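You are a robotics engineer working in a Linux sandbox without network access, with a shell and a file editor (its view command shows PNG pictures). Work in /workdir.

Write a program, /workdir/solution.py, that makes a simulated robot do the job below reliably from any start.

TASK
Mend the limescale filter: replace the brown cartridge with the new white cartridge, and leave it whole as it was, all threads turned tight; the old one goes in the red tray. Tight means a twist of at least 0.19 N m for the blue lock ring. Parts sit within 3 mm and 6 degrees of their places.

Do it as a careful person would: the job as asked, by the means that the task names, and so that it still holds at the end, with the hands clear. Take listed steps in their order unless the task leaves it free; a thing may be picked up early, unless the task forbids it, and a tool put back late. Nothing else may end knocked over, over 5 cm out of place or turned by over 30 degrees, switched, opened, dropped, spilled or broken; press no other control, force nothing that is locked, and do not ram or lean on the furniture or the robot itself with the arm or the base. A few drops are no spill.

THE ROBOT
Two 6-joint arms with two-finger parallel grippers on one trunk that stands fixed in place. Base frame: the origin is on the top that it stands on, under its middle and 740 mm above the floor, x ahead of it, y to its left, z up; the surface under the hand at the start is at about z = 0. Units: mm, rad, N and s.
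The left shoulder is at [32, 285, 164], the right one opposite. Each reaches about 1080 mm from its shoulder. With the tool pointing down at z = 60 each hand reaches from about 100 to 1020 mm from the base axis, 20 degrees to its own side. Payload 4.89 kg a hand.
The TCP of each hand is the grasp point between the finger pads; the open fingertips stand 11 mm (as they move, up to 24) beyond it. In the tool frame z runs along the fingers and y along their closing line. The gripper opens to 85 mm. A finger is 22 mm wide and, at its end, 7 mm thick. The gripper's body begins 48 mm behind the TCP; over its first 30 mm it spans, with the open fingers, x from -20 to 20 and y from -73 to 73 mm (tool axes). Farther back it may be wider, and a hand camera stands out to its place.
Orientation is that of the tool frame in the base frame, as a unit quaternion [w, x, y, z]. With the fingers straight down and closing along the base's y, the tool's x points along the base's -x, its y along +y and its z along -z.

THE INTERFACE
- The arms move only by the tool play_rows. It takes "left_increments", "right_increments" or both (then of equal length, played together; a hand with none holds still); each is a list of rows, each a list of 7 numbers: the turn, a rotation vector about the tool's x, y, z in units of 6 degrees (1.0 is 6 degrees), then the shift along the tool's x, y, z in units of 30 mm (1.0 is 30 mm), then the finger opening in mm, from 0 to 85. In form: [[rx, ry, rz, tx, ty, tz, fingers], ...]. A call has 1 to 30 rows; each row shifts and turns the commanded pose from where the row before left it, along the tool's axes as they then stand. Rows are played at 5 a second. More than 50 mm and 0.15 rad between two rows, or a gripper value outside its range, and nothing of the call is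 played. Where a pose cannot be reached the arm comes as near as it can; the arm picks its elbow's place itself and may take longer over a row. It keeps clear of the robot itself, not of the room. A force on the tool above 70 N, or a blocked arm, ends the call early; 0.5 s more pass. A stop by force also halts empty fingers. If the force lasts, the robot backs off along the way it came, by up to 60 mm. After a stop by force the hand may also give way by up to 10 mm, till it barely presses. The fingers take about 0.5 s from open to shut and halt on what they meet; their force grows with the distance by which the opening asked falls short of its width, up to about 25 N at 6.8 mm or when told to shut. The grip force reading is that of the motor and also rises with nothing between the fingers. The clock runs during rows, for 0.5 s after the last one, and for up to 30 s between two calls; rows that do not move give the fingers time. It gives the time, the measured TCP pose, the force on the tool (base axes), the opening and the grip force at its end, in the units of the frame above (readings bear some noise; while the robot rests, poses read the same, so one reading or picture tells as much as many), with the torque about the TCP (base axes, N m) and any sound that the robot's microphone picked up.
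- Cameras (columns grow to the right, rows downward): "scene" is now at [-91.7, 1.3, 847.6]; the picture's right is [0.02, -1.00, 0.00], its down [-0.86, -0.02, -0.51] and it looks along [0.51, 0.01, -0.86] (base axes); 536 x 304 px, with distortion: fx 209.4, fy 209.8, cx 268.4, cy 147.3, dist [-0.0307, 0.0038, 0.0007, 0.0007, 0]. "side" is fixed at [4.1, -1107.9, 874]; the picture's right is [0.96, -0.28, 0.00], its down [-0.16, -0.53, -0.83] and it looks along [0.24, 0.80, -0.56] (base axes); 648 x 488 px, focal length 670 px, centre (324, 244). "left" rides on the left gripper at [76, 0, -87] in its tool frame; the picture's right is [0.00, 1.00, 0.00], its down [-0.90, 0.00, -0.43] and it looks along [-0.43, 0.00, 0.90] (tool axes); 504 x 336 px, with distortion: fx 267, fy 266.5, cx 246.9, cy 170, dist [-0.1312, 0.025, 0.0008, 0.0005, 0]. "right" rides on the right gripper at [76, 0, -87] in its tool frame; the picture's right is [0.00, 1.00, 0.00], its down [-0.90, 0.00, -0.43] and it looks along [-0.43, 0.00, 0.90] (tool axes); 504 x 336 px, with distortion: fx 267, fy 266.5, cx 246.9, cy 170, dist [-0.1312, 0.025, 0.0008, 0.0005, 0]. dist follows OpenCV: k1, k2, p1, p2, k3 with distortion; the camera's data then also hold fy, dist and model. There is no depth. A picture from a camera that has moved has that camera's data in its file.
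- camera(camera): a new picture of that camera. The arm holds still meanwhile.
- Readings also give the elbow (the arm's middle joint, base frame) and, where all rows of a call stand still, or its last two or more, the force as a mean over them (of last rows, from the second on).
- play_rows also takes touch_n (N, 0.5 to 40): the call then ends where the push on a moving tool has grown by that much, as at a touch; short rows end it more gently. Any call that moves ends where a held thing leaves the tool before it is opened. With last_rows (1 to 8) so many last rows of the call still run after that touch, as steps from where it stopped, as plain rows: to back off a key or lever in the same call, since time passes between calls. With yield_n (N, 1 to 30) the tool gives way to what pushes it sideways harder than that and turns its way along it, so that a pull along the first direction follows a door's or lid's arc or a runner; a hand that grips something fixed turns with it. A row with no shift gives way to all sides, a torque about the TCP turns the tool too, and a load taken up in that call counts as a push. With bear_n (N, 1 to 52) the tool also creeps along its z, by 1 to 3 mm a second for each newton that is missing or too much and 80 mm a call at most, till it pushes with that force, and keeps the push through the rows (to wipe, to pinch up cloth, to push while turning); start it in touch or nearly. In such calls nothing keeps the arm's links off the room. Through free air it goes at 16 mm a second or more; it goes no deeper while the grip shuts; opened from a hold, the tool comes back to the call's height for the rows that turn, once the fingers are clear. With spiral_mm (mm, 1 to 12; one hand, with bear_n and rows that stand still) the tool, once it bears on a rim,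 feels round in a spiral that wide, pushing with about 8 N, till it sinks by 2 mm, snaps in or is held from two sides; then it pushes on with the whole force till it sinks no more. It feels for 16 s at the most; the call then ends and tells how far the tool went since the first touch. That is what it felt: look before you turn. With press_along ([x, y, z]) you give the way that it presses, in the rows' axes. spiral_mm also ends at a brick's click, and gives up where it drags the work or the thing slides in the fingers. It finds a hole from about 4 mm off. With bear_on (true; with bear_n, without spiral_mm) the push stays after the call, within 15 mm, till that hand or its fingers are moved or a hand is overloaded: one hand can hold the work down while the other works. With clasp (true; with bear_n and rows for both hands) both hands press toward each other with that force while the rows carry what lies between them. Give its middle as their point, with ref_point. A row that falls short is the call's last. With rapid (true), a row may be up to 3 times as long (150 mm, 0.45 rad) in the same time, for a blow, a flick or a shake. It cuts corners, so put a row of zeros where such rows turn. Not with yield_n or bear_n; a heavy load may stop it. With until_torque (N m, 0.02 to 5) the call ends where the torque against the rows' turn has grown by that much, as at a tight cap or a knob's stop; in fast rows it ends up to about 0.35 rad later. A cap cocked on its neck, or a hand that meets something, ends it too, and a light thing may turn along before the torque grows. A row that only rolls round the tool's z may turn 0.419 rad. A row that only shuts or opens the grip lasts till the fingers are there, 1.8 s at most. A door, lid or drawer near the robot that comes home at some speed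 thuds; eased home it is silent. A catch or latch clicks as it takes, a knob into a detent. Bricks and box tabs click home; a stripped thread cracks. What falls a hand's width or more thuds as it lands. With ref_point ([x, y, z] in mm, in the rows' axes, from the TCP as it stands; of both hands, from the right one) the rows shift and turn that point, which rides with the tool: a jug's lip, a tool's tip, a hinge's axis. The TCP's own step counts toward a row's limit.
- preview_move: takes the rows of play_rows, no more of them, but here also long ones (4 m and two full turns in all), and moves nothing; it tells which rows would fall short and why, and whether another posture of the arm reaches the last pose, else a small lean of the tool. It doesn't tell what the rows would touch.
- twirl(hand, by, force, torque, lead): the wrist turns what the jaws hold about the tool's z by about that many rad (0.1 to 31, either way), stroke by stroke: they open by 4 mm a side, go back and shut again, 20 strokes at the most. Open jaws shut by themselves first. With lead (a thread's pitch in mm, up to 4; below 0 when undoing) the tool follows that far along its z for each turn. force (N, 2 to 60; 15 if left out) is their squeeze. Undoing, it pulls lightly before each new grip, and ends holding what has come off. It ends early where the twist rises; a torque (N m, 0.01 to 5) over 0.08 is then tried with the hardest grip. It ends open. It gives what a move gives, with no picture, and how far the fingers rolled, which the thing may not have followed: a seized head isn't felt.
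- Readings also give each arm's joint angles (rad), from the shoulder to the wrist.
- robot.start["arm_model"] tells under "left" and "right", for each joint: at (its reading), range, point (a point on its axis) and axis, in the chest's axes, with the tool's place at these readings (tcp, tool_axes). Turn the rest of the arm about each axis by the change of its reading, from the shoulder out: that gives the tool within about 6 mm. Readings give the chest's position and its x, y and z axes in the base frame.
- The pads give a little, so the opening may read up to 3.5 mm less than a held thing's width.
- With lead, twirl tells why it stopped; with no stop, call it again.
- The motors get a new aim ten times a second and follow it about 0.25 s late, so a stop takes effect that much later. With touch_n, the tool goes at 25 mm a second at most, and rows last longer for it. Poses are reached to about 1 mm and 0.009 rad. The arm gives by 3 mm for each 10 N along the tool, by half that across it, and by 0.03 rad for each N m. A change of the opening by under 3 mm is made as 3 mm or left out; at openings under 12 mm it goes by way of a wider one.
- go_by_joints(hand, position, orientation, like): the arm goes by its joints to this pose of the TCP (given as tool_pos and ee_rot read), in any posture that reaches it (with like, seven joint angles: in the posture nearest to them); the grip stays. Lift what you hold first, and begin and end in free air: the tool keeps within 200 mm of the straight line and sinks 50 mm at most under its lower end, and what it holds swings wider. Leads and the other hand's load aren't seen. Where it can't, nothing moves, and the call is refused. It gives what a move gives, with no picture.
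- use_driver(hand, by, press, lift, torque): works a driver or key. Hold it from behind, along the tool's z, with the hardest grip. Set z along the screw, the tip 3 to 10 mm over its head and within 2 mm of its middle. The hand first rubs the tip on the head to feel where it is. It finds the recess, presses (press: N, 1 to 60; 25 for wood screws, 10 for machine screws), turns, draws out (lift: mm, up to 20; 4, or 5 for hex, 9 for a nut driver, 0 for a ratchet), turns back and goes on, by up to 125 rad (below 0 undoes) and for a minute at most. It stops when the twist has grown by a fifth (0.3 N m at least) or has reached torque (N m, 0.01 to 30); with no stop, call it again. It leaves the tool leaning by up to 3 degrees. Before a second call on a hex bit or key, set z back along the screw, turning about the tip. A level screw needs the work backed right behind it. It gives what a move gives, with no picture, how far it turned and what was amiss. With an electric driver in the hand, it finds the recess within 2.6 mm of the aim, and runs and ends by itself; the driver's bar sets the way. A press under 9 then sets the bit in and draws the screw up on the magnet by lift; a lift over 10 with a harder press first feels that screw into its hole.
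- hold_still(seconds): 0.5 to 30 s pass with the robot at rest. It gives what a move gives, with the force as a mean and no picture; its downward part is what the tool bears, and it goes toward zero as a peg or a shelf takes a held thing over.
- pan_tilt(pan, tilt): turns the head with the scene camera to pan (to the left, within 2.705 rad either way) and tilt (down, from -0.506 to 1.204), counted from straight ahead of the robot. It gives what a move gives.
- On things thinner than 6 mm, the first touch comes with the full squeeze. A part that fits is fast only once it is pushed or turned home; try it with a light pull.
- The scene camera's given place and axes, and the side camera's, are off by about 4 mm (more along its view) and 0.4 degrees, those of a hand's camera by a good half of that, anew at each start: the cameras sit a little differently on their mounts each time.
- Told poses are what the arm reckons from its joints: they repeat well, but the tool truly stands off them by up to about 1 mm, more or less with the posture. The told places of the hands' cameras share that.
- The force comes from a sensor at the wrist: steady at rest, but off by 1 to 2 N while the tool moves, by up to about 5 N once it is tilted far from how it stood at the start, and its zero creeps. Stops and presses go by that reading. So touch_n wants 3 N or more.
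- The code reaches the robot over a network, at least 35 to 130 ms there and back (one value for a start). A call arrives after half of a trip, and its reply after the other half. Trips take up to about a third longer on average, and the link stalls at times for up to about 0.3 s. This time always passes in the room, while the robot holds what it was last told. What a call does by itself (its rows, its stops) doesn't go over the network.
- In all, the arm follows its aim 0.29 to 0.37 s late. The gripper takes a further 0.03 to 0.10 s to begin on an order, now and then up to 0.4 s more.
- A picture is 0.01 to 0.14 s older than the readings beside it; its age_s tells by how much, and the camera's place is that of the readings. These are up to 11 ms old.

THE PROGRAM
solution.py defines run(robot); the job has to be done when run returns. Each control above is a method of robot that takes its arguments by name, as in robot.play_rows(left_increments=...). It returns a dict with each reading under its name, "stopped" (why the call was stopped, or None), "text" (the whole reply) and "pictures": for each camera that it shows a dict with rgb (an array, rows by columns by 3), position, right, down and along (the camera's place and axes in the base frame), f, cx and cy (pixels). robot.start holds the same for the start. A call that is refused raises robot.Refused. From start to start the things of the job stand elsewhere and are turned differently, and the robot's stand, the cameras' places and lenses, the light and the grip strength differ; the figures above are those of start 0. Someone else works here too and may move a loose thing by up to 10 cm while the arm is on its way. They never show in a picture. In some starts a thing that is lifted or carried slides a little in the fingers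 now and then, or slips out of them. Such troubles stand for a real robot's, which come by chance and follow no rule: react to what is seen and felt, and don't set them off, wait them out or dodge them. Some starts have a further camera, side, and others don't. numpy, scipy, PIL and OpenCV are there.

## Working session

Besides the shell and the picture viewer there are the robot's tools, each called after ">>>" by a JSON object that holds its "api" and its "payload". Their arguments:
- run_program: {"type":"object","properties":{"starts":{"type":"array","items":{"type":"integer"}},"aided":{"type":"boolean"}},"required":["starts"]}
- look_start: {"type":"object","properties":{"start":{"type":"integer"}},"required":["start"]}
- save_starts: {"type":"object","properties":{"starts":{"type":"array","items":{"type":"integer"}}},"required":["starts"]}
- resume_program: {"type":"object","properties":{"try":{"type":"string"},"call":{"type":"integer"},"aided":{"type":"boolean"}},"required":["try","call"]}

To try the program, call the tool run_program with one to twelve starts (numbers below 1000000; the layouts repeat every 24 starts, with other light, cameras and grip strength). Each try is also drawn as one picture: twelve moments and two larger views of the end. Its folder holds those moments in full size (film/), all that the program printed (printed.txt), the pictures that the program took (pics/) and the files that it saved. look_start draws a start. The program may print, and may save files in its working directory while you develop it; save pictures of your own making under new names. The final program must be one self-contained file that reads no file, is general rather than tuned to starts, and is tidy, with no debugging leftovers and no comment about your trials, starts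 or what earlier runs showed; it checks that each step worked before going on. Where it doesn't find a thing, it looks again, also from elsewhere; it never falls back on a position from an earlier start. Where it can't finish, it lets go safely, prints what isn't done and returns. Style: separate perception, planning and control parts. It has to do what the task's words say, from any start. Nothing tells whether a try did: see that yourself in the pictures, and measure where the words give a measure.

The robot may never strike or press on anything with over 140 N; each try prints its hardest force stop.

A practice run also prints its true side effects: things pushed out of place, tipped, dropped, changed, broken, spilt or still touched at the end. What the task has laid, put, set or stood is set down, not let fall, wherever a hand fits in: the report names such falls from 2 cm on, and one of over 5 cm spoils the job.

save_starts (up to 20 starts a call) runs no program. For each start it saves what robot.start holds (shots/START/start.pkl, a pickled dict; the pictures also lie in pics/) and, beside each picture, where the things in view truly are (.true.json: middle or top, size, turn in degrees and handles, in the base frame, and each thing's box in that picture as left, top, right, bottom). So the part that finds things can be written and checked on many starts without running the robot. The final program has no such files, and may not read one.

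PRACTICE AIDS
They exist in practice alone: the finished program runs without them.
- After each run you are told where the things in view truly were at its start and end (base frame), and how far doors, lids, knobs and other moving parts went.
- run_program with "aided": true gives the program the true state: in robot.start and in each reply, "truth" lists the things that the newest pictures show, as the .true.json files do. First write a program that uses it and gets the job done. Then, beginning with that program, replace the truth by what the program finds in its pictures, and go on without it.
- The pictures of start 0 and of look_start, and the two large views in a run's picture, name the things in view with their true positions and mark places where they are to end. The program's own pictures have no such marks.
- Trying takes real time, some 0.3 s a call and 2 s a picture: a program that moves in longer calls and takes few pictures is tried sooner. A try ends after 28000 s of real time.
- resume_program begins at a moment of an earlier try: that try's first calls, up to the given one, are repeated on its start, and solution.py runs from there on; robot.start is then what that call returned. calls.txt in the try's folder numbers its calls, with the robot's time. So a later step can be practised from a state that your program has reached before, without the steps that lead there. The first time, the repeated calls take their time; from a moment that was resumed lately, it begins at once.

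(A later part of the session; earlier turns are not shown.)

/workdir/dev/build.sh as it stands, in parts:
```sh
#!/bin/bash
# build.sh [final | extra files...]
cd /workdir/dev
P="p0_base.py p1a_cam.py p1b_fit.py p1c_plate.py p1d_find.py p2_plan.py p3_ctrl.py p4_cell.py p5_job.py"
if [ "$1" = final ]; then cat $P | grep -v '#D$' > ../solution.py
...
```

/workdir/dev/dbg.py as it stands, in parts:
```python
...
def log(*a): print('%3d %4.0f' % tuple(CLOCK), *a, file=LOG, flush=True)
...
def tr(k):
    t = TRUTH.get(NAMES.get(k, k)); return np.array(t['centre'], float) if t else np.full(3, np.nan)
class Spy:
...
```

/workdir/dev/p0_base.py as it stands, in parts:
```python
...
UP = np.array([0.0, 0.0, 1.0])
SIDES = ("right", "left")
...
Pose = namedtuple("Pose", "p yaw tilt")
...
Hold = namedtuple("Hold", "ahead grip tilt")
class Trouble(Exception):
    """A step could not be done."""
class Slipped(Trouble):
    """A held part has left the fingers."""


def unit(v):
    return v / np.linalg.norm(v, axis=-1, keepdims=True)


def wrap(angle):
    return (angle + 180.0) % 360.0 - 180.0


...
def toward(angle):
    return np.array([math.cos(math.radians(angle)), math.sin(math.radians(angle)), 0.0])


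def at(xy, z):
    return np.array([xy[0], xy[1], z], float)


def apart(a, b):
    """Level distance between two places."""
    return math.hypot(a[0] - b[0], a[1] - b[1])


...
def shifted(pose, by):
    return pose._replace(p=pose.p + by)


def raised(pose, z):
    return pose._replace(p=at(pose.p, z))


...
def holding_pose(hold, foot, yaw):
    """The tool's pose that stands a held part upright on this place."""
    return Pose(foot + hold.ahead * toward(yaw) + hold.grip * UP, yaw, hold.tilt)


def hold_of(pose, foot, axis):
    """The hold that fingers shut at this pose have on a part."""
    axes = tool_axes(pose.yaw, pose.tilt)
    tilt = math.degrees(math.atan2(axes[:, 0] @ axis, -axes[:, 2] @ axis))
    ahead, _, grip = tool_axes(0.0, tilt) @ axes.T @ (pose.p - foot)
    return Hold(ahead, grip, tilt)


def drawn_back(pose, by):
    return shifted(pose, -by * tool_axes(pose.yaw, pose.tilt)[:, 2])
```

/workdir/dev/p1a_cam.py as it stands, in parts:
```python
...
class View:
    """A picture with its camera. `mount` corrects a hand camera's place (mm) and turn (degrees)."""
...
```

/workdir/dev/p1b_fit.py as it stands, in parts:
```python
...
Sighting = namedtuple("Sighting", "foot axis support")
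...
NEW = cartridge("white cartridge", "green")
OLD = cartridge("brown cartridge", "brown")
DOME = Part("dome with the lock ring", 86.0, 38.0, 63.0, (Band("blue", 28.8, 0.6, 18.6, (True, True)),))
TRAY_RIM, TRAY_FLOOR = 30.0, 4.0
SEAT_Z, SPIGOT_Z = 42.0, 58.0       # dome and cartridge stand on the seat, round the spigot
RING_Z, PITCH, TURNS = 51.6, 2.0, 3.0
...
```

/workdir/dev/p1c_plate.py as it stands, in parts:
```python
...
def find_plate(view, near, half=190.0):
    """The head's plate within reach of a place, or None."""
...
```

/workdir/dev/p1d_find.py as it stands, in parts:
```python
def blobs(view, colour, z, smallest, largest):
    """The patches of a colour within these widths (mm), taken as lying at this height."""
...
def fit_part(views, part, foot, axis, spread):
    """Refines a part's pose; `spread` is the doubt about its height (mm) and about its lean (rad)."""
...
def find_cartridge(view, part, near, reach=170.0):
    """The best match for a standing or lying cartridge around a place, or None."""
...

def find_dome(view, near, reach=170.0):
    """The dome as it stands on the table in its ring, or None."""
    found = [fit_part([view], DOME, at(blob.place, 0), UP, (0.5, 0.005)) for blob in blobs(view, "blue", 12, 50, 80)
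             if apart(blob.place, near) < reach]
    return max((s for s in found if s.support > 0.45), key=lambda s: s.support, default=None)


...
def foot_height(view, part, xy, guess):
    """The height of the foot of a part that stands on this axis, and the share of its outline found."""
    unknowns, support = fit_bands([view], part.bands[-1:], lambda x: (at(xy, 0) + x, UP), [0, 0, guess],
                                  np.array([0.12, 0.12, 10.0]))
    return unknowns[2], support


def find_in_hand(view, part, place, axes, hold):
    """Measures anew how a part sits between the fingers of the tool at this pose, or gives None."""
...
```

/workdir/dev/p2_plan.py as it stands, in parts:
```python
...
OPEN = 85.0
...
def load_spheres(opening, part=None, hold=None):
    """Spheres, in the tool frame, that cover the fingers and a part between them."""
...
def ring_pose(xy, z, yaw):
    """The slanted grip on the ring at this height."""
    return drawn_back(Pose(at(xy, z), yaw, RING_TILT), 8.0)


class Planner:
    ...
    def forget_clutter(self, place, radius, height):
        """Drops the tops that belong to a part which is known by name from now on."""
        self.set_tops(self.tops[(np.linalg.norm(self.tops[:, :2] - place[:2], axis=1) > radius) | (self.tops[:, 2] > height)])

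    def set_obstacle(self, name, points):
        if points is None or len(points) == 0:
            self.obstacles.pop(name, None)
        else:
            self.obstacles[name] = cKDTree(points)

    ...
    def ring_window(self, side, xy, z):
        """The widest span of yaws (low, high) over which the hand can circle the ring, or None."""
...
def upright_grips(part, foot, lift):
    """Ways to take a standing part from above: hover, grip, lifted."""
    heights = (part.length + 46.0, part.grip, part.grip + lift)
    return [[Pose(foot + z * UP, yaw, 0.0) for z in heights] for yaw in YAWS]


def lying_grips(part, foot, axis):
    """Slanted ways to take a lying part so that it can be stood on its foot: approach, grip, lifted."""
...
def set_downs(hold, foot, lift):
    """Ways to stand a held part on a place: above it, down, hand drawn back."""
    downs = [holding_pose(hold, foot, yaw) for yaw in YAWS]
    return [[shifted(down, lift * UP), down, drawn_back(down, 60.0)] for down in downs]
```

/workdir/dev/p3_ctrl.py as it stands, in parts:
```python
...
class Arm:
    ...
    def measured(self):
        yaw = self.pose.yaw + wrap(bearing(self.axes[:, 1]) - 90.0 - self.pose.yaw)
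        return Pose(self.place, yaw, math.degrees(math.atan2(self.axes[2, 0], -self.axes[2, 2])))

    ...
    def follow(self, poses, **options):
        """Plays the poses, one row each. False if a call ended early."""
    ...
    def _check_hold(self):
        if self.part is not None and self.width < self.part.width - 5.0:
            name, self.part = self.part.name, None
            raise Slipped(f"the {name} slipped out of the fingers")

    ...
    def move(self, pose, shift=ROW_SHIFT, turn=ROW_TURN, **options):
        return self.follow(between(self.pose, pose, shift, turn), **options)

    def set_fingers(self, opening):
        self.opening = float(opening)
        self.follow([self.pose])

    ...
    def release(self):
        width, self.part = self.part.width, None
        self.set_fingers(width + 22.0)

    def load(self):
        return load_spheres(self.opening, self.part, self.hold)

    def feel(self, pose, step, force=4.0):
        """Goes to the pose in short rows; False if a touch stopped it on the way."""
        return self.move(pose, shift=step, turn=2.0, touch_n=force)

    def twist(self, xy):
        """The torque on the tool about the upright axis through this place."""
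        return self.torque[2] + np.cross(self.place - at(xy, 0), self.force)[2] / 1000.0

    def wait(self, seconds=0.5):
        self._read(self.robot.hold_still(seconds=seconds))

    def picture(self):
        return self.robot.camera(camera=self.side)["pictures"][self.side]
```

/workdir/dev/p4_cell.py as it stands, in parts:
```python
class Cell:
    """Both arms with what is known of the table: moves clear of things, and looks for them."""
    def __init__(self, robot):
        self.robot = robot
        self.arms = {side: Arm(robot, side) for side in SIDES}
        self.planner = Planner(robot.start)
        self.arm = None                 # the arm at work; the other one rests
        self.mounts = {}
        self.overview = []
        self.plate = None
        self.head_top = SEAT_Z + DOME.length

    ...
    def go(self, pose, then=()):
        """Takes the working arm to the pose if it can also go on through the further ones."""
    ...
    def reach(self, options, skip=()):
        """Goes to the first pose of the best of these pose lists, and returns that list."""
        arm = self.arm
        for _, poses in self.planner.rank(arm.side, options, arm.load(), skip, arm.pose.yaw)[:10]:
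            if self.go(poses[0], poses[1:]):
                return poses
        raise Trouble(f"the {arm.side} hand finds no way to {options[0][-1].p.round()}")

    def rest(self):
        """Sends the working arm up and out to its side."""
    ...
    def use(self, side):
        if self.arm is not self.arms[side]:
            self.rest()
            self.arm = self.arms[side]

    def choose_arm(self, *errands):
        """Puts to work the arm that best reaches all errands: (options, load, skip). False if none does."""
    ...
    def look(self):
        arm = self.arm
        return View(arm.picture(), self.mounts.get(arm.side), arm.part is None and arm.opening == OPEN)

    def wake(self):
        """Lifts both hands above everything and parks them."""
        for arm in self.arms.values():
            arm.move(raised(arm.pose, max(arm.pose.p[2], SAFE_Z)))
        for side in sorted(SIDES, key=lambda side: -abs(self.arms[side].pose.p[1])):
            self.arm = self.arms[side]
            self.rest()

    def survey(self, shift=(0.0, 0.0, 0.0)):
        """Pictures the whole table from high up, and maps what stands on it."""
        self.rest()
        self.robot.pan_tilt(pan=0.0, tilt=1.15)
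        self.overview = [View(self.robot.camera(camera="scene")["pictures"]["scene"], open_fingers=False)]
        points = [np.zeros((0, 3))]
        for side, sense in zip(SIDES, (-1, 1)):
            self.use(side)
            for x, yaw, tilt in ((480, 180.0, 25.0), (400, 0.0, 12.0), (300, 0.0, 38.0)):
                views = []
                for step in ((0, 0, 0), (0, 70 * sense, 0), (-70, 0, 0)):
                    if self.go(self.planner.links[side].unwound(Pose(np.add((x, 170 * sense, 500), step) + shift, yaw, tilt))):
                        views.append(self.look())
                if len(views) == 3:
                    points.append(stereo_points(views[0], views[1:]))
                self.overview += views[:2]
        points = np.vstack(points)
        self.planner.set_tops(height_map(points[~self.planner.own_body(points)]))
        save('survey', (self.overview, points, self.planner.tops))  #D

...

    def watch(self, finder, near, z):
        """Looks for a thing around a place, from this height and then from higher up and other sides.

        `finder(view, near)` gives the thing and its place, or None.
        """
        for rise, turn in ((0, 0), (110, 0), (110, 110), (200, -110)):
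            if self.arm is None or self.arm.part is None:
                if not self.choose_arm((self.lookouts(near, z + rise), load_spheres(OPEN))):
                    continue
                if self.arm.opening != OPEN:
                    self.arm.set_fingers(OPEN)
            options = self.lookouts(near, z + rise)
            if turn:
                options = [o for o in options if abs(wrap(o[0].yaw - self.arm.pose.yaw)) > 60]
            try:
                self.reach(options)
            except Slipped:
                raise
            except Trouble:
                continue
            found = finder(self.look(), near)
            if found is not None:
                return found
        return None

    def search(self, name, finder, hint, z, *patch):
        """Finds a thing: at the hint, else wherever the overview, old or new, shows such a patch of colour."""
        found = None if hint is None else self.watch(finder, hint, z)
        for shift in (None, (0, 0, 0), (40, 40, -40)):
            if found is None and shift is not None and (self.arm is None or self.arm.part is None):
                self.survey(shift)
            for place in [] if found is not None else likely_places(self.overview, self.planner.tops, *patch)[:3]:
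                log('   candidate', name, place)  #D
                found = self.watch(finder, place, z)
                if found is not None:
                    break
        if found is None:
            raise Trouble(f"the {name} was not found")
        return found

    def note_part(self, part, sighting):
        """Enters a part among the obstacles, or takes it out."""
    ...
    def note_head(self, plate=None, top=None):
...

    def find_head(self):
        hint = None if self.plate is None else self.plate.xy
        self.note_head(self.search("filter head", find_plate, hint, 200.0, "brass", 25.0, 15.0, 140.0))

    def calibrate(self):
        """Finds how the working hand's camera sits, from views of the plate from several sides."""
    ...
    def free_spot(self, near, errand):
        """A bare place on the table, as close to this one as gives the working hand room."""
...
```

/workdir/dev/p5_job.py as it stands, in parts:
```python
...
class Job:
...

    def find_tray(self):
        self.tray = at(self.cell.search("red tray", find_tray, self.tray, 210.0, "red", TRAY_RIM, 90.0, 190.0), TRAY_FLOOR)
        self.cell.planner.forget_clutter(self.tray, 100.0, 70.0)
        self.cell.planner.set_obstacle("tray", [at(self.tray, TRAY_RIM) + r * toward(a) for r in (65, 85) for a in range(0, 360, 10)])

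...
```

```bash
cd /workdir/dev; cp p5_job.py old_p5.txt
python3 - <<'E'
s=open('p4_cell.py').read()
s=s.replace("((480, 180.0, 25.0), (400, 0.0, 12.0), (300, 0.0, 38.0))","((480, -150.0 * sense, 25.0), (400, 0.0, 12.0), (300, 0.0, 38.0))")
open('p4_cell.py','w').write(s)
s=open('p1d_find.py').read()
a=s.index('def find_dome'); b=s.index('def find_tray')
s=s[:a]+'''def find_dome(view, near, reach=170.0, z=0.0):
    """The dome as it stands upright in its ring at this height, or None."""
    found = [fit_part([view], DOME, at(blob.place, z), UP, (0.5, 0.005)) for blob in blobs(view, "blue", z + 12, 50, 80)
             if apart(blob.place, near) < reach]
    return max((s for s in found if s.support > 0.4), key=lambda s: s.support, default=None)


'''+s[b:]
open('p1d_find.py','w').write(s)
s=open('p3_ctrl.py').read()
a=s.index('    def twist(self, xy)'); b=s.index('    def wait(')
s=s[:a]+'''    def twist(self, xy, readings=0):
        """The torque on the tool about the upright axis through this place, averaged with further readings."""
        twists = []
        for count in range(readings + 1):
            if count:
                self.wait()
            twists.append(self.torque[2] + np.cross(self.place - at(xy, 0), self.force)[2] / 1000.0)
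        return float(np.mean(twists))

'''+s[b:]
open('p3_ctrl.py','w').write(s)
E
cat > p5a_ring.py <<'E'


class RingHand:
    """A slanted hand at the lock ring. It turns the ring by circling the filter's axis."""

    WIDTH, OPENING = 58.0, 72.0

    def __init__(self, cell, ring_z, undoing):
        self.cell, self.z = cell, ring_z
        self.sense = 1.0 if undoing else -1.0
        self.turned = self.press = self.idle = 0.0
        self.come()

    def come(self):
        """Finds the head and brings the better placed hand to the ring."""
        cell = self.cell
        for _ in range(5):
            cell.find_head()
            windows = {side: cell.planner.ring_window(side, cell.plate.xy, self.z) for side in SIDES}
            spans = {side: w[1] - w[0] + 10 * (cell.arm is cell.arms[side]) for side, w in windows.items() if w}
            if not spans:
                break
            cell.use(max(spans, key=spans.get))
            cell.calibrate()
            self.arm, self.xy = cell.arm, cell.plate.xy
            if self._come_near(*windows[self.arm.side]):
                return
        raise Trouble("no hand gets at the lock ring")

    def _come_near(self, low, high):
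        arm = self.arm
        arm.set_fingers(OPEN)
        while high - low >= 30.0:
            self.first, self.last = (low, high) if self.sense > 0 else (high, low)
            if self.cell.go(self._pose(self.first, back=55.0), [self._pose(self.first)] + self._arc(self.first, self.last, 0.0)):
                log('ring window', arm.side, low, high)  #D
                seen = self._sight()
                if seen is None or apart(seen.foot, self.xy) > 3.0:
                    return False
                arm.set_fingers(self.OPENING)
                if arm.feel(self._pose(self.first), 4.0):
                    return True
                self.leave()
                return False
            low, high = low + 10.0, high - 10.0
        return False

    def _sight(self):
        view = self.cell.look()
        seen = find_dome(view, self.xy, z=SEAT_Z + self.z - RING_Z)
        plate = find_plate(view, self.xy)  #D
        log('   ring seen', seen and (seen.foot[:2] - tr('ring')[:2], 'sup %.2f' % seen.support), 'axis err', self.xy - tr('head')[:2], 'plate', plate and (plate.xy - tr('head')[:2], len(plate.holes), '%.1f' % wrap(2 * (plate.yaw - self.cell.plate.yaw))))  #D
        return seen

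    def _pose(self, yaw, rise=0.0, back=0.0):
        return drawn_back(ring_pose(self.xy, self.z + 3.0 + rise, yaw), back)

    def _arc(self, start, end, rise, lead=0.0, step=7.5):
        yaws = np.linspace(start, end, max(1, math.ceil(abs(end - start) / step)) + 1)[1:]
        return [self._pose(yaw, rise + lead * (yaw - start) / 360.0) for yaw in yaws]

    def stroke_left(self):
        return abs(self.last - self.arm.pose.yaw)

    def take(self, press, stroke=360.0):
        """Grips the ring where a stroke this long, or the longest one, begins, and presses down by that many mm."""
        for _ in range(3):
            arm = self.arm
            self.let_go()
            went = self.stroke_left() >= min(stroke, abs(self.last - self.first) - 0.1) or arm.follow(self._arc(arm.pose.yaw, self.first, 0.0))
            self._sight()  #D
            self.idle = arm.twist(self.xy, 2)
            if went and arm.grip(self.WIDTH):
                self.press = press
                arm.move(self._pose(arm.pose.yaw, -press))
                return
            self.leave()
            self.come()
        raise Trouble("the fingers do not close on the lock ring")

    def turn(self, angle=360.0, step=7.5, **options):
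        """Turns the held ring on by this angle, to the stroke's end at most. False if the turn was stopped."""
        start = self.arm.pose.yaw
        end = start + self.sense * min(angle, self.stroke_left())
        went_on = self.arm.follow(self._arc(start, end, -self.press, PITCH, step), **options)
        angle = self.arm.pose.yaw - start
        self.turned += self.sense * angle
        self.z = float(np.clip(self.z + PITCH * angle / 360.0, RING_Z, RING_Z + PITCH * TURNS))
        return went_on

    def resistance(self):
        """A rough reading of the twist with which the ring resists."""
        return -self.sense * (self.arm.twist(self.xy) - self.idle)

    def release_twist(self):
        """Lets go, and gives the twist that this took off the tool: the sensor's own offset drops out of it."""
        held = self.arm.twist(self.xy, 3)
        self.let_go()
        return -self.sense * (held - self.arm.twist(self.xy, 3))

    def lifts_freely(self):
        arm = self.arm
        arm.move(self._pose(arm.pose.yaw, 2.5))
        arm.wait()
        pulling = arm.force[2]
        self.let_go()
        arm.wait()
        log('   pull %.1f' % (arm.force[2] - pulling))  #D
        return arm.force[2] - pulling < 3.5

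    def let_go(self):
        if self.arm.opening < self.WIDTH:
            self.arm.move(self._pose(self.arm.pose.yaw))
            self.arm.set_fingers(self.OPENING)

    def leave(self):
        self.let_go()
        self.arm.move(self._pose(self.arm.pose.yaw, back=55.0), shift=20.0)
E
cat > p5b_parts.py <<'E'


class Handler:
    """Finds, takes and puts down the loose parts, and keeps track of where they are."""

    OFFSETS = [(0.0, 0.0)] + [(r * math.cos(a), r * math.sin(a)) for r, count in ((1.6, 6), (3.2, 10))
                              for a in np.arange(count) * 2 * np.pi / count]

    def __init__(self, cell):
        self.cell = cell
        self.on_head = [OLD, DOME]
        self.sightings = {}             # where each part was last known to be
        self.tray = None

    # ---- finding ----

    def find_tray(self):
        planner = self.cell.planner
        self.tray = at(self.cell.search("red tray", find_tray, self.tray, 210.0, "red", TRAY_RIM, 90.0, 190.0), TRAY_FLOOR)
        planner.forget_clutter(self.tray, 100.0, 70.0)
        planner.set_obstacle("tray", [at(self.tray, TRAY_RIM) + r * toward(a) for r in (65, 85) for a in range(0, 360, 10)])

    @staticmethod
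    def finder(part):
        return find_dome if part is DOME else lambda view, near: find_cartridge(view, part, near)

    def note(self, part, sighting):
        self.sightings[part] = sighting
        self.cell.note_part(part, sighting)

    def set_on_head(self, part, is_on):
        self.on_head = [other for other in self.on_head if other is not part] + [part] * is_on
        self.cell.note_head(top=max([SPIGOT_Z] + [SEAT_Z + other.length for other in self.on_head]))

    def find_part(self, part):
        hint = self.sightings.get(part)
        patch = ("blue", 12.0, 40.0, 90.0) if part is DOME else (part.bands[0].colour, 45.0, 12.0, 50.0)
        self.note(part, self.cell.search(part.name, self.finder(part), hint and hint.foot, 200.0, *patch))
        log('found', part.name, self.sightings[part])  #D

    def height_on_head(self, part, guess):
        """How high the part's foot (of the dome: its ring's) stands over the seat, or None if it is not on the head."""
        cell = self.cell
        for turn in range(2):
            cell.find_head(other_side=turn > 0)
            z, support = foot_height(cell.view, part, cell.plate.xy, SEAT_Z + guess)
            log('   on head?', part.name, '%.1f sup %.2f' % (z - SEAT_Z, support))  #D
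            if support > 0.45:
                return z - SEAT_Z
        return None

    def is_seated(self, part):
        """Whether the part stands on the seat; the dome's ring then rests on the top of its thread."""
        expected = PITCH * TURNS * (part is DOME)
        height = self.height_on_head(part, expected)
        return height is not None and abs(height - expected) < 3.0

    def recover(self, part):
        """After a part has left the fingers: gets the hand clear and finds where the part came to rest."""
        cell, arm = self.cell, self.cell.arm
        self.sightings[part] = Sighting(at(arm.place, 0), UP, 0.0)
        arm.set_fingers(OPEN)
        arm.move(shifted(arm.pose, 70.0 * UP), shift=15.0)
        over_head = apart(arm.place, cell.plate.xy) < 45.0
        self.set_on_head(part, over_head and self.is_seated(part))
        if part not in self.on_head:
            self.find_part(part)

    # ---- taking ----

    def grip(self, part, pose, sighting):
        """From the approach pose, goes in and shuts the fingers. Backs out if they do not get the part."""
        arm = self.cell.arm
        start = arm.pose
        arm.set_fingers(part.width + 26.0)
        arm.move(drawn_back(pose, 45.0))
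        went_in = arm.feel(pose, 4.0, 3.5)
        if not went_in and np.linalg.norm(arm.place - pose.p) < 9.0:
            went_in = arm.move(drawn_back(arm.pose, 2.0))
        if went_in and arm.grip(part.width):
            arm.part, arm.hold = part, hold_of(arm.measured(), sighting.foot, sighting.axis)
            log('gripped', part.name, arm.side, 'w %.1f' % arm.width, 'yaw %.0f' % pose.yaw, np.array(arm.hold), 'F', arm.force, 'off', arm.place - pose.p)  #D
            self.cell.note_part(part, None)
            return True
        log('missed', part.name, went_in, arm.width, arm.place, pose.p)  #D
        arm.set_fingers(part.width + 26.0)
        arm.move(start, shift=20.0)
        return False

    def take(self, part, errand):
        """Gets the part into a hand that can go on to the errand. False if it sits fast on the head."""
        if part in self.on_head:
            return self.draw_out(part, errand)
        self.pick_up(part, errand)
        return True

    def draw_out(self, part, errand):
        cell = self.cell
        lift = (SEAT_Z + NEW.length if part is DOME else SPIGOT_Z) - SEAT_Z + 20.0
        for _ in range(5):
            foot = at(cell.plate.xy, SEAT_Z)
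            taking = upright_grips(part, foot, lift), load_spheres(OPEN), ("head",)
            if not (cell.choose_arm(taking, errand) or cell.choose_arm(taking)):
                raise Trouble(f"no hand gets at the {part.name}")
            cell.calibrate()
            arm = cell.arm
            arm.set_fingers(OPEN)
            _, pose, _ = cell.reach(taking[0], ("head",))
            plate = find_plate(cell.look(), foot)
            if plate is None or apart(plate.xy, foot) > 8.0:
                cell.find_head()
                continue
            cell.note_head(plate)
            log('head err', plate.xy - tr('head')[:2], 'yaw %.1f' % plate.yaw, len(plate.holes))  #D
            foot = at(plate.xy, SEAT_Z)
            pose = pose._replace(p=foot + part.grip * UP)
            if self.grip(part, pose, Sighting(foot, UP, 1.0)):
                if not arm.feel(shifted(pose, 20.0 * UP), 1.5, 6.0):
                    log('stuck', arm.force, arm.place)  #D
                    arm.move(pose)
                    arm.release()
                    arm.move(shifted(pose, 60.0 * UP))
                    return False
                arm.move(shifted(pose, lift * UP), shift=15.0)
                self.set_on_head(part, False)
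                return True
        raise Trouble(f"the fingers did not get the {part.name}")

    def sight_closely(self, part, known):
        """Looks again from the approach pose. Gives the part if it still is about as known, else finds it anew."""
        seen = self.finder(part)(self.cell.look(), known.foot)
        if seen is None:
            self.find_part(part)
            return None
        self.note(part, seen)
        log('saw', part.name, 'err', seen.foot + seen.axis * (43 if part is DOME else 38) - tr(part.name if part is not DOME else 'dome'), 'support %.2f' % seen.support)  #D
        return seen if np.linalg.norm(seen.foot - known.foot) < 14.0 and seen.axis @ known.axis > 0.97 else None

    def pick_up(self, part, errand):
        """Takes a loose part from above. A lying one is stood up first, a far one is brought nearer."""
        cell = self.cell
        for _ in range(10):
            known = self.sightings[part]
            if known.axis[2] < 0.9:
                self.stand_up(part, known)
                continue
            options, skip = upright_grips(part, known.foot, 40.0), (part.name, "tray")
            taking = options, load_spheres(part.width + 26.0), skip
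            goes_on = cell.choose_arm(taking, errand)
            if not (goes_on or cell.choose_arm(taking)):
                raise Trouble(f"no hand gets at the {part.name}")
            cell.calibrate()
            cell.arm.set_fingers(OPEN)
            _, pose, _ = cell.reach(options, skip)
            seen = self.sight_closely(part, known)
            if seen and self.grip(part, pose._replace(p=seen.foot + part.grip * UP), seen):
                cell.arm.move(shifted(cell.arm.pose, 40.0 * UP), shift=15.0)
                if goes_on:
                    return
                self.put_on_table(MIDDLE)
        raise Trouble(f"the {part.name} could not be picked up")

    def stand_up(self, part, known):
        cell = self.cell
        options, skip = lying_grips(part, known.foot, known.axis), (part.name, "tray", "clutter")
        if not cell.choose_arm((options, load_spheres(part.width + 26.0), skip)):
            raise Trouble(f"no hand gets at the lying {part.name}")
        cell.calibrate()
        arm = cell.arm
        arm.set_fingers(OPEN)
        _, planned, _ = cell.reach(options, skip)
        seen = self.sight_closely(part, known)
        if seen is None:
            return
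        pose = next(way[1] for way in lying_grips(part, seen.foot, unit(seen.axis * (1, 1, 0))) if way[1].tilt == planned.tilt)
        pose = pose._replace(yaw=planned.yaw + wrap(pose.yaw - planned.yaw))
        if self.grip(part, pose, seen):
            arm.move(shifted(pose, 75.0 * UP), shift=15.0)
            self.put_on_table(seen.foot)

    # ---- putting down ----

    def check_hold(self, view=None):
        """Measures where the held part now sits in the fingers."""
        arm = self.cell.arm
        hold = find_in_hand(view or self.cell.look(), arm.part, arm.place, arm.axes, arm.hold)
        log('in hand', arm.part.name, np.array(arm.hold), '->', None if hold is None else np.array(hold), 'true centre', arm.axes.T @ (tr(arm.part.name if arm.part is not DOME else 'dome') - arm.place))  #D
        arm.hold = hold or arm.hold

    def set_down(self, foot, lift, skip=()):
        """Stands the held part on this place and lets go. False if it does not come to rest there."""
        cell, arm = self.cell, self.cell.arm
        part = arm.part
        above, _, _ = cell.reach(set_downs(arm.hold, foot, lift), skip)
        self.check_hold()
        down = holding_pose(arm.hold, foot, above.yaw)
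        arm.move(shifted(down, (lift - 15.0) * UP), shift=15.0)
        touched = not arm.feel(shifted(down, -12.0 * UP), 2.0, 3.0)
        log('set down', part.name, touched, 'dz %.1f' % (arm.place[2] - down.p[2]), arm.force)  #D
        if touched and arm.place[2] > down.p[2] + 3.0:
            self.check_hold()
        if not touched or arm.place[2] > holding_pose(arm.hold, foot, above.yaw).p[2] + 4.0:
            arm.move(above, shift=15.0)
            return False
        arm.release()
        arm.move(drawn_back(arm.pose, 60.0), shift=15.0)
        self.note(part, Sighting(foot, UP, 0.0))
        return True

    def put_on_table(self, near):
        cell, arm = self.cell, self.cell.arm

        def errand(spot):
            return set_downs(arm.hold, spot, 40.0), arm.load()

        for spot in itertools.islice(cell.free_spot(near, errand), 6):
            log('spot', spot)  #D
            if self.set_down(spot, 40.0):
                return
        raise Trouble(f"there is no free place for the {arm.part.name}")

    def tray_errand(self, part):
        hold = Hold(0.0, part.grip, 0.0)
        return set_downs(hold, self.tray, 50.0), load_spheres(part.width, part, hold), ("tray",)

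    def head_errand(self, part):
        hold = Hold(0.0, part.grip, 0.0)
        return set_downs(hold, at(self.cell.plate.xy, SEAT_Z), 90.0), load_spheres(part.width, part, hold), ("head",)

    def put_in_tray(self):
        for _ in range(4):
            self.find_tray()
            if self.set_down(self.tray, 50.0, ("tray",)):
                return
        raise Trouble(f"the {self.cell.arm.part.name} does not come to rest in the tray")

    def is_in_tray(self, part):
        self.find_tray()
        seen = self.finder(part)(self.cell.view, self.sightings[part].foot)
        if seen is None:
            self.find_part(part)
        else:
            self.note(part, seen)
        seen = self.sightings[part]
        middle = seen.foot + seen.axis * part.length / 2
        log('in tray?', middle, self.tray)  #D
        return apart(middle, self.tray) < 50.0 and (seen.axis[2] > 0.97 or middle[2] < TRAY_RIM)

    def put_on_head(self):
        """Feels the held part over what stands on the head, down to the seat, and lets go."""
        cell, arm = self.cell, self.cell.arm
        part, entry = arm.part, cell.head_top - SEAT_Z
        offsets = iter(self.OFFSETS)
        for _ in range(12):
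            seat = at(cell.plate.xy, SEAT_Z)
            options = [[Pose(seat + (entry + arm.hold.grip + 40.0) * UP + 45.0 * toward(way[0].yaw), way[0].yaw, arm.hold.tilt), *way]
                       for way in set_downs(arm.hold, seat, entry + 12.0)]
            yaw = cell.reach(options, ("head",))[0].yaw
            view = cell.look()
            plate = find_plate(view, seat)
            self.check_hold(view)
            if plate is None or apart(plate.xy, seat) > 8.0:
                cell.find_head()
                continue
            cell.note_head(plate)
            log('head err', plate.xy - tr('head')[:2], 'yaw %.1f' % plate.yaw, len(plate.holes))  #D
            for offset in itertools.islice(offsets, 3):
                if self.lower(at(plate.xy + offset, SEAT_Z), yaw, entry):
                    arm.release()
                    arm.move(drawn_back(arm.pose, 70.0), shift=15.0)
                    return self.set_on_head(part, True)
        raise Trouble(f"the {part.name} does not go onto the head")

    def lower(self, seat, yaw, entry):
        """Lowers the held part till it touches. Lifts it again unless it has reached the seat."""
        arm = self.cell.arm
        aim = holding_pose(arm.hold, seat, yaw)
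        arm.move(shifted(aim, (entry + 8.0) * UP), shift=15.0)
        arm.feel(shifted(aim, -8.0 * UP), 1.8, 3.5)
        log('lower', arm.part.name, 'short %.1f' % (arm.place[2] - aim.p[2]), 'F', arm.force, 'off', (arm.place - aim.p)[:2])  #D
        if arm.place[2] > aim.p[2] + 3.0:
            self.check_hold()
        seated_z = holding_pose(arm.hold, seat, yaw).p[2]
        if arm.place[2] < seated_z + 3.0:
            return True
        arm.move(raised(arm.pose, seated_z + entry + 8.0), shift=10.0)
        return False
E
cat > p5c_job.py <<'E'


# ======================================================================================
# The job
# ======================================================================================

TIGHT = 0.30            # the twist that the ring has to show, well over the 0.19 asked for
FULL_RUN = 360.0 * TURNS


class Job:
    """The steps of the repair. Each checks its result and tries again where it can."""

    def __init__(self, robot):
        self.cell = Cell(robot)
        self.parts = Handler(self.cell)

    def steps(self):
        return [("find the parts", self.take_stock),
                ("undo the lock ring", self.undo_ring),
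                ("set the dome aside", self.set_dome_aside),
                ("put the brown cartridge in the red tray", self.discard_old),
                ("fit the white cartridge", lambda: self.fit(NEW)),
                ("put the dome back", lambda: self.fit(DOME)),
                ("tighten the lock ring", self.close_up),
                ("clear the hands", self.cell.rest)]

    def persist(self, attempt, failure):
        """Repeats an attempt till it reports success; a part that slips out is found again."""
        for _ in range(6):
            try:
                if attempt():
                    return
            except Slipped as slip:
                log('SLIPPED', slip.part.name, self.cell.arm.place)  #D
                self.parts.recover(slip.part)
        raise Trouble(failure)

    def take_stock(self):
        self.cell.wake()
        self.cell.survey()
        self.cell.find_head()
        self.parts.find_part(NEW)
        self.parts.find_tray()

    def undo_ring(self, height=0.0):
        hand = RingHand(self.cell, RING_Z + height, undoing=True)
        hand.take(press=6.0)
        log('F', hand.arm.force, 'w', hand.arm.width)  #D
        hand.turn(8.0, step=2.0)
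        log('   break %.2f' % hand.resistance(), hand.arm.force)  #D
        hand.turn()
        while hand.turned < FULL_RUN * (1.05 - height / (PITCH * TURNS)) or not hand.lifts_freely():
            if hand.turned > 2 * FULL_RUN:
                raise Trouble("the lock ring does not come off")
            hand.take(press=3.0)
            hand.turn()
            log('   turned %.0f tw %.2f' % (hand.turned, hand.resistance()), hand.arm.force)  #D
        hand.leave()

    def set_dome_aside(self):
        parts = self.parts

        def attempt():
            if DOME in parts.on_head:
                if not parts.take(DOME, parts.head_errand(DOME)):
                    self.undo_ring(height=PITCH * (TURNS - 0.5))
                    return False
                parts.put_on_table(self.cell.plate.xy)
            return True

        self.persist(attempt, "the dome does not come off")

    def discard_old(self):
        parts = self.parts

        def attempt():
            if OLD not in parts.on_head and parts.is_in_tray(OLD):
                return True
            if parts.take(OLD, parts.tray_errand(OLD)):
                parts.put_in_tray()
            return False

        self.persist(attempt, "the brown cartridge does not get into the tray")

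    def fit(self, part):
        parts = self.parts

        def attempt():
            if part not in parts.on_head:
                parts.take(part, parts.head_errand(part))
                parts.put_on_head()
            if parts.is_seated(part):
                return True
            if parts.height_on_head(part, 10.0) is None:
                parts.recover(part)
            elif parts.take(part, parts.head_errand(part)):
                parts.put_on_head()
            return False

        self.persist(attempt, f"the {part.name} does not sit on the head")

    def tighten_ring(self):
        """Runs the ring down its thread, then turns it on in small steps till it shows the twist."""
        hand = RingHand(self.cell, RING_Z + PITCH * TURNS, undoing=False)
        runs_freely = True
        while hand.turned < 2 * FULL_RUN:
            if runs_freely and hand.turned < FULL_RUN - 60.0:
                hand.take(press=3.0)
                runs_freely = hand.turn(FULL_RUN - 50.0 - hand.turned, until_torque=0.35)
                log('   turned %.0f tw %.2f' % (hand.turned, hand.resistance()), hand.arm.force, runs_freely)  #D
                continue
            hand.take(press=5.0, stroke=40.0)
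            readings = [0.0]
            while len(readings) <= 10 and hand.stroke_left() > 1.0 and np.mean(readings[-2:]) < 1.3 * TIGHT:
                hand.turn(4.0, step=2.0)
                readings.append(hand.resistance())
            twist = hand.release_twist()
            log('   turned %.0f' % hand.turned, np.round(readings, 2).tolist(), 'twist %.2f' % twist)  #D
            if twist >= TIGHT:
                hand.leave()
                return
            runs_freely = twist < 0.5 * TIGHT
        raise Trouble("the lock ring does not take")

    def close_up(self):
        def attempt():
            self.tighten_ring()
            height = self.parts.height_on_head(DOME, 0.0)
            if height is not None and height > 3.5:
                self.undo_ring(min(height, PITCH * TURNS))
            return height is not None and height <= 3.5

        self.persist(attempt, "the lock ring does not go home")

    def give_up(self):
        """Stands down what a hand holds, if it can, and takes the hands away."""
        cell = self.cell
        for action in (lambda: cell.arm and cell.arm.part and self.parts.put_on_table(cell.arm.place), cell.rest):
            try:
                action()
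            except Trouble as trouble:
                print(f"While clearing up: {trouble}.")


def run(robot):
    robot = Spy(robot)  #D
    job = Job(robot)
    steps = job.steps()
    for index, (name, step) in enumerate(steps):
        try:
            log('==', name)  #D
            step()
        except Trouble as trouble:
            log('TROUBLE', trouble)  #D
            job.give_up()
            print(f"Stopped: {trouble}. Not done: {', '.join(name for name, _ in steps[index:])}.")
            return
    print("Done.")
E
python3 - <<'E'
s=open('p0_base.py').read()
s=s.replace('''    """A held part has left the fingers."""
''','''    """A held part has left the fingers."""

    def __init__(self, part):
        super().__init__(f"the {part.name} slipped out of the fingers")
        self.part = part
''')
open('p0_base.py','w').write(s)
s=open('p3_ctrl.py').read()
s=s.replace('''            name, self.part = self.part.name, None
            raise Slipped(f"the {name} slipped out of the fingers")''','''            part, self.part = self.part, None
            raise Slipped(part)''')
open('p3_ctrl.py','w').write(s)
s=open('p2_plan.py').read()
s=s.replace("YAWS = ","MIDDLE = (330.0, 0.0)   # both hands reach well round this place\nYAWS = ")
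open('p2_plan.py','w').write(s)
s=open('p4_cell.py').read()
s=s.replace("        self.overview = []\n","        self.overview = []\n        self.view = None                # the latest picture of a hand camera\n")
s=s.replace("        return View(arm.picture(), self.mounts.get(arm.side), arm.part is None and arm.opening == OPEN)","        self.view = View(arm.picture(), self.mounts.get(arm.side), arm.part is None and arm.opening == OPEN)\n        return self.view")
s=s.replace("def watch(self, finder, near, z):","def watch(self, finder, near, z, other_side=False):")
s=s.replace("for rise, turn in ((0, 0), (110, 0), (110, 110), (200, -110)):","for rise, turn in ((0, other_side), (110, False), (110, True), (200, True)):")
s=s.replace("def search(self, name, finder, hint, z, *patch):","def search(self, name, finder, hint, z, *patch, other_side=False):")
s=s.replace("found = None if hint is None else self.watch(finder, hint, z)","found = None if hint is None else self.watch(finder, hint, z, other_side)")
s=s.replace("def find_head(self):","def find_head(self, other_side=False):")
s=s.replace('"brass", 25.0, 15.0, 140.0))','"brass", 25.0, 15.0, 140.0, other_side=other_side))')
open('p4_cell.py','w').write(s)
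s=open('build.sh').read()
s=s.replace("p5_job.py","p5a_ring.py p5b_parts.py p5c_job.py")
open('build.sh','w').write(s)
E
rm p5_job.py; ./build.sh; cd ..
```

```text
1745 ../solution.py
```

>>> {"api": "run_program", "payload": {"starts": [1,2,3,4], "aided": true}}

```text
start 1: the program ran to its end; ended at 357 s after 261 calls; force stops 0; side effects: none; picture: runs/018_start1/film.png
truly, at the start (base frame, mm): limescale filter head middle [277.0, 5.0, 29.0], turned -86.0 degrees; white cartridge middle [248.0, 211.0, 46.0], turned -2.0 degrees; clear filter dome middle [277.0, 5.0, 85.0], turned -86.0 degrees; blue lock ring middle [277.0, 5.0, 52.0], turned -86.0 degrees; brown cartridge middle [277.0, 5.0, 80.0], turned -86.0 degrees; scale scrap top [237.0, -218.0, 4.0], turned -75.0 degrees; limescale filter leaflet middle [495.0, -370.0, 133.0], turned -81.0 degrees; blue pyjama top middle [499.0, 418.0, 23.0], its own corners (two of the hem, then the upper outer ends) [[410.0, 398.0, 2.0], [480.0, 339.0, 15.0], [554.0, 330.0, 11.0], [464.0, 519.0, 1.0]], the middle of its top edge [606.0, 384.0, 14.0], 24% lying open; red tray middle [237.0, -218.0, 15.0], turned -75.0 degrees; cartridge stand middle [212.0, 240.0, 10.0], turned -90.0 degrees
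truly, at the end (base frame, mm): limescale filter head middle [279.0, 5.0, 29.0], turned -86.0 degrees; white cartridge middle [248.0, 211.0, 46.0], turned -2.0 degrees; clear filter dome middle [409.0, 5.0, 43.0], turned -86.0 degrees; blue lock ring middle [409.0, 6.0, 10.0], turned -5.0 degrees; brown cartridge middle [237.0, -218.0, 42.0], turned -132.0 degrees; scale scrap top [237.0, -218.0, 4.0], turned -75.0 degrees; red tray middle [237.0, -218.0, 15.0], turned -75.0 degrees; limescale filter leaflet middle [495.0, -370.0, 133.0], turned -81.0 degrees; wet flannel middle [347.0, -780.0, 35.0], its own corners [[473.0, -762.0, 23.0], [386.0, -758.0, 23.0], [200.0, -811.0, 23.0], [393.0, -874.0, 24.0]], 49% lying open; damp guest towel middle [52.0, -822.0, 35.0], its own corners [[143.0, -791.0, 23.0], [44.0, -736.0, 23.0], [-106.0, -914.0, 23.0], [149.0, -928.0, 24.0]], 49% lying open
While clearing up: the left arm cannot get out of the way.
Stopped: the left arm cannot get out of the way. Not done: put the brown cartridge in the red tray, fit the white cartridge, put the dome back, tighten the lock ring, clear the hands.

start 2: the program ran to its end; ended at 850 s after 765 calls; force stops 0; side effects: none; picture: runs/018_start2/film.png
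truly, at the start (base frame, mm): limescale filter head middle [244.0, 21.0, 29.0], turned -117.0 degrees; white cartridge middle [185.0, 265.0, 14.0], turned 147.0 degrees; clear filter dome middle [244.0, 21.0, 85.0], turned -117.0 degrees; blue lock ring middle [244.0, 21.0, 52.0], turned -117.0 degrees; brown cartridge middle [244.0, 21.0, 80.0], turned -117.0 degrees; scale scrap top [92.0, -193.0, 4.0], turned -121.0 degrees; limescale filter leaflet middle [416.0, -358.0, 133.0], turned -90.0 degrees; blue pyjama top middle [399.0, 418.0, 23.0], its own corners (two of the hem, then the upper outer ends) [[310.0, 398.0, 2.0], [380.0, 339.0, 15.0], [454.0, 330.0, 11.0], [364.0, 519.0, 1.0]], the middle of its top edge [506.0, 384.0, 14.0], 24% lying open
truly, at the end (base frame, mm): limescale filter head middle [245.0, 21.0, 29.0], turned -117.0 degrees; white cartridge middle [185.0, 265.0, 14.0], turned 147.0 degrees; clear filter dome middle [357.0, -44.0, 43.0], turned -117.0 degrees; blue lock ring middle [357.0, -44.0, 10.0], turned -45.0 degrees; brown cartridge middle [91.0, -196.0, 42.0], turned -117.0 degrees; scale scrap top [92.0, -193.0, 4.0], turned -121.0 degrees; wet flannel middle [247.0, -780.0, 35.0], its own corners [[373.0, -762.0, 23.0], [286.0, -758.0, 23.0], [100.0, -811.0, 23.0], [293.0, -874.0, 24.0]], 49% lying open
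Stopped: the right hand finds no way to [ 406. -433.  103.]. Not done: put the brown cartridge in the red tray, fit the white cartridge, put the dome back, tighten the lock ring, clear the hands.

start 3: the program ran to its end; ended at 347 s after 261 calls; force stops 0; side effects: none; picture: runs/018_start3/film.png
truly, at the start (base frame, mm): limescale filter head middle [174.0, 39.0, 29.0], turned -67.0 degrees; white cartridge middle [220.0, 312.0, 14.0], turned 27.0 degrees; clear filter dome middle [174.0, 39.0, 85.0], turned -67.0 degrees; blue lock ring middle [174.0, 39.0, 52.0], turned -67.0 degrees; brown cartridge middle [174.0, 39.0, 80.0], turned -67.0 degrees; scale scrap top [275.0, -156.0, 4.0], turned -60.0 degrees; blue pyjama top middle [499.0, 468.0, 23.0], its own corners (two of the hem, then the upper outer ends) [[410.0, 448.0, 2.0], [480.0, 389.0, 15.0], [554.0, 380.0, 11.0], [464.0, 569.0, 1.0]], the middle of its top edge [606.0, 434.0, 14.0], 24% lying open; limescale filter leaflet middle [542.0, -322.0, 133.0], turned -96.0 degrees; red tray middle [275.0, -156.0, 15.0], turned -60.0 degrees
truly, at the end (base frame, mm): limescale filter head middle [174.0, 38.0, 29.0], turned -66.0 degrees; white cartridge middle [220.0, 312.0, 14.0], turned 27.0 degrees; clear filter dome middle [300.0, 72.0, 43.0], turned -66.0 degrees; blue lock ring middle [300.0, 72.0, 10.0], turned -7.0 degrees; brown cartridge middle [275.0, -157.0, 42.0], turned 9.0 degrees; scale scrap top [275.0, -156.0, 4.0], turned -60.0 degrees; wet flannel middle [347.0, -730.0, 35.0], its own corners [[473.0, -712.0, 23.0], [386.0, -708.0, 23.0], [200.0, -761.0, 23.0], [393.0, -824.0, 24.0]], 49% lying open; damp guest towel middle [52.0, -772.0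, 35.0], its own corners [[143.0, -741.0, 23.0], [44.0, -686.0, 23.0], [-106.0, -864.0, 23.0], [149.0, -878.0, 24.0]], 49% lying open
Stopped: no hand gets at the lying brown cartridge. Not done: put the brown cartridge in the red tray, fit the white cartridge, put the dome back, tighten the lock ring, clear the hands.

start 4: the program ran to its end; ended at 535 s after 445 calls; force stops 3, the hardest at 127 N; side effects: none; picture: runs/018_start4/film.png
truly, at the start (base frame, mm): limescale filter head middle [396.0, -114.0, 29.0], turned -14.0 degrees; white cartridge middle [262.0, 186.0, 46.0], turned 66.0 degrees; clear filter dome middle [396.0, -114.0, 85.0], turned -14.0 degrees; blue lock ring middle [396.0, -114.0, 52.0], turned -14.0 degrees; brown cartridge middle [396.0, -114.0, 80.0], turned -14.0 degrees; scale scrap top [287.0, -302.0, 4.0], turned -93.0 degrees; limescale filter leaflet middle [612.0, -382.0, 133.0], turned -90.0 degrees; blue pyjama top middle [549.0, 368.0, 23.0], its own corners (two of the hem, then the upper outer ends) [[460.0, 348.0, 2.0], [530.0, 289.0, 15.0], [604.0, 280.0, 11.0], [513.0, 469.0, 1.0]], the middle of its top edge [656.0, 335.0, 14.0], 24% lying open; red tray middle [287.0, -302.0, 15.0], turned -93.0 degrees; cartridge stand middle [245.0, 203.0, 10.0], turned -72.0 degrees; wet flannel middle [397.0, -830.0, 35.0], its own corners [[524.0, -812.0, 23.0], [436.0, -807.0, 23.0], [251.0, -861.0, 23.0], [443.0, -924.0, 24.0]], 49% lying open
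truly, at the end (base frame, mm): limescale filter head middle [398.0, -114.0, 29.0], turned -12.0 degrees; white cartridge middle [262.0, 186.0, 46.0], turned 66.0 degrees; clear filter dome middle [432.0, 13.0, 43.0], turned -14.0 degrees; blue lock ring middle [431.0, 13.0, 10.0], turned 67.0 degrees; brown cartridge middle [289.0, -303.0, 42.0], turned 30.0 degrees; scale scrap top [287.0, -302.0, 4.0], turned -93.0 degrees; limescale filter leaflet middle [546.0, -436.0, 133.0], turned 55.0 degrees
While clearing up: the right arm cannot get out of the way.
Stopped: the right hand finds no way to [ 666. -466.  104.]. Not done: put the brown cartridge in the red tray, fit the white cartridge, put the dome back, tighten the lock ring, clear the hands.
```

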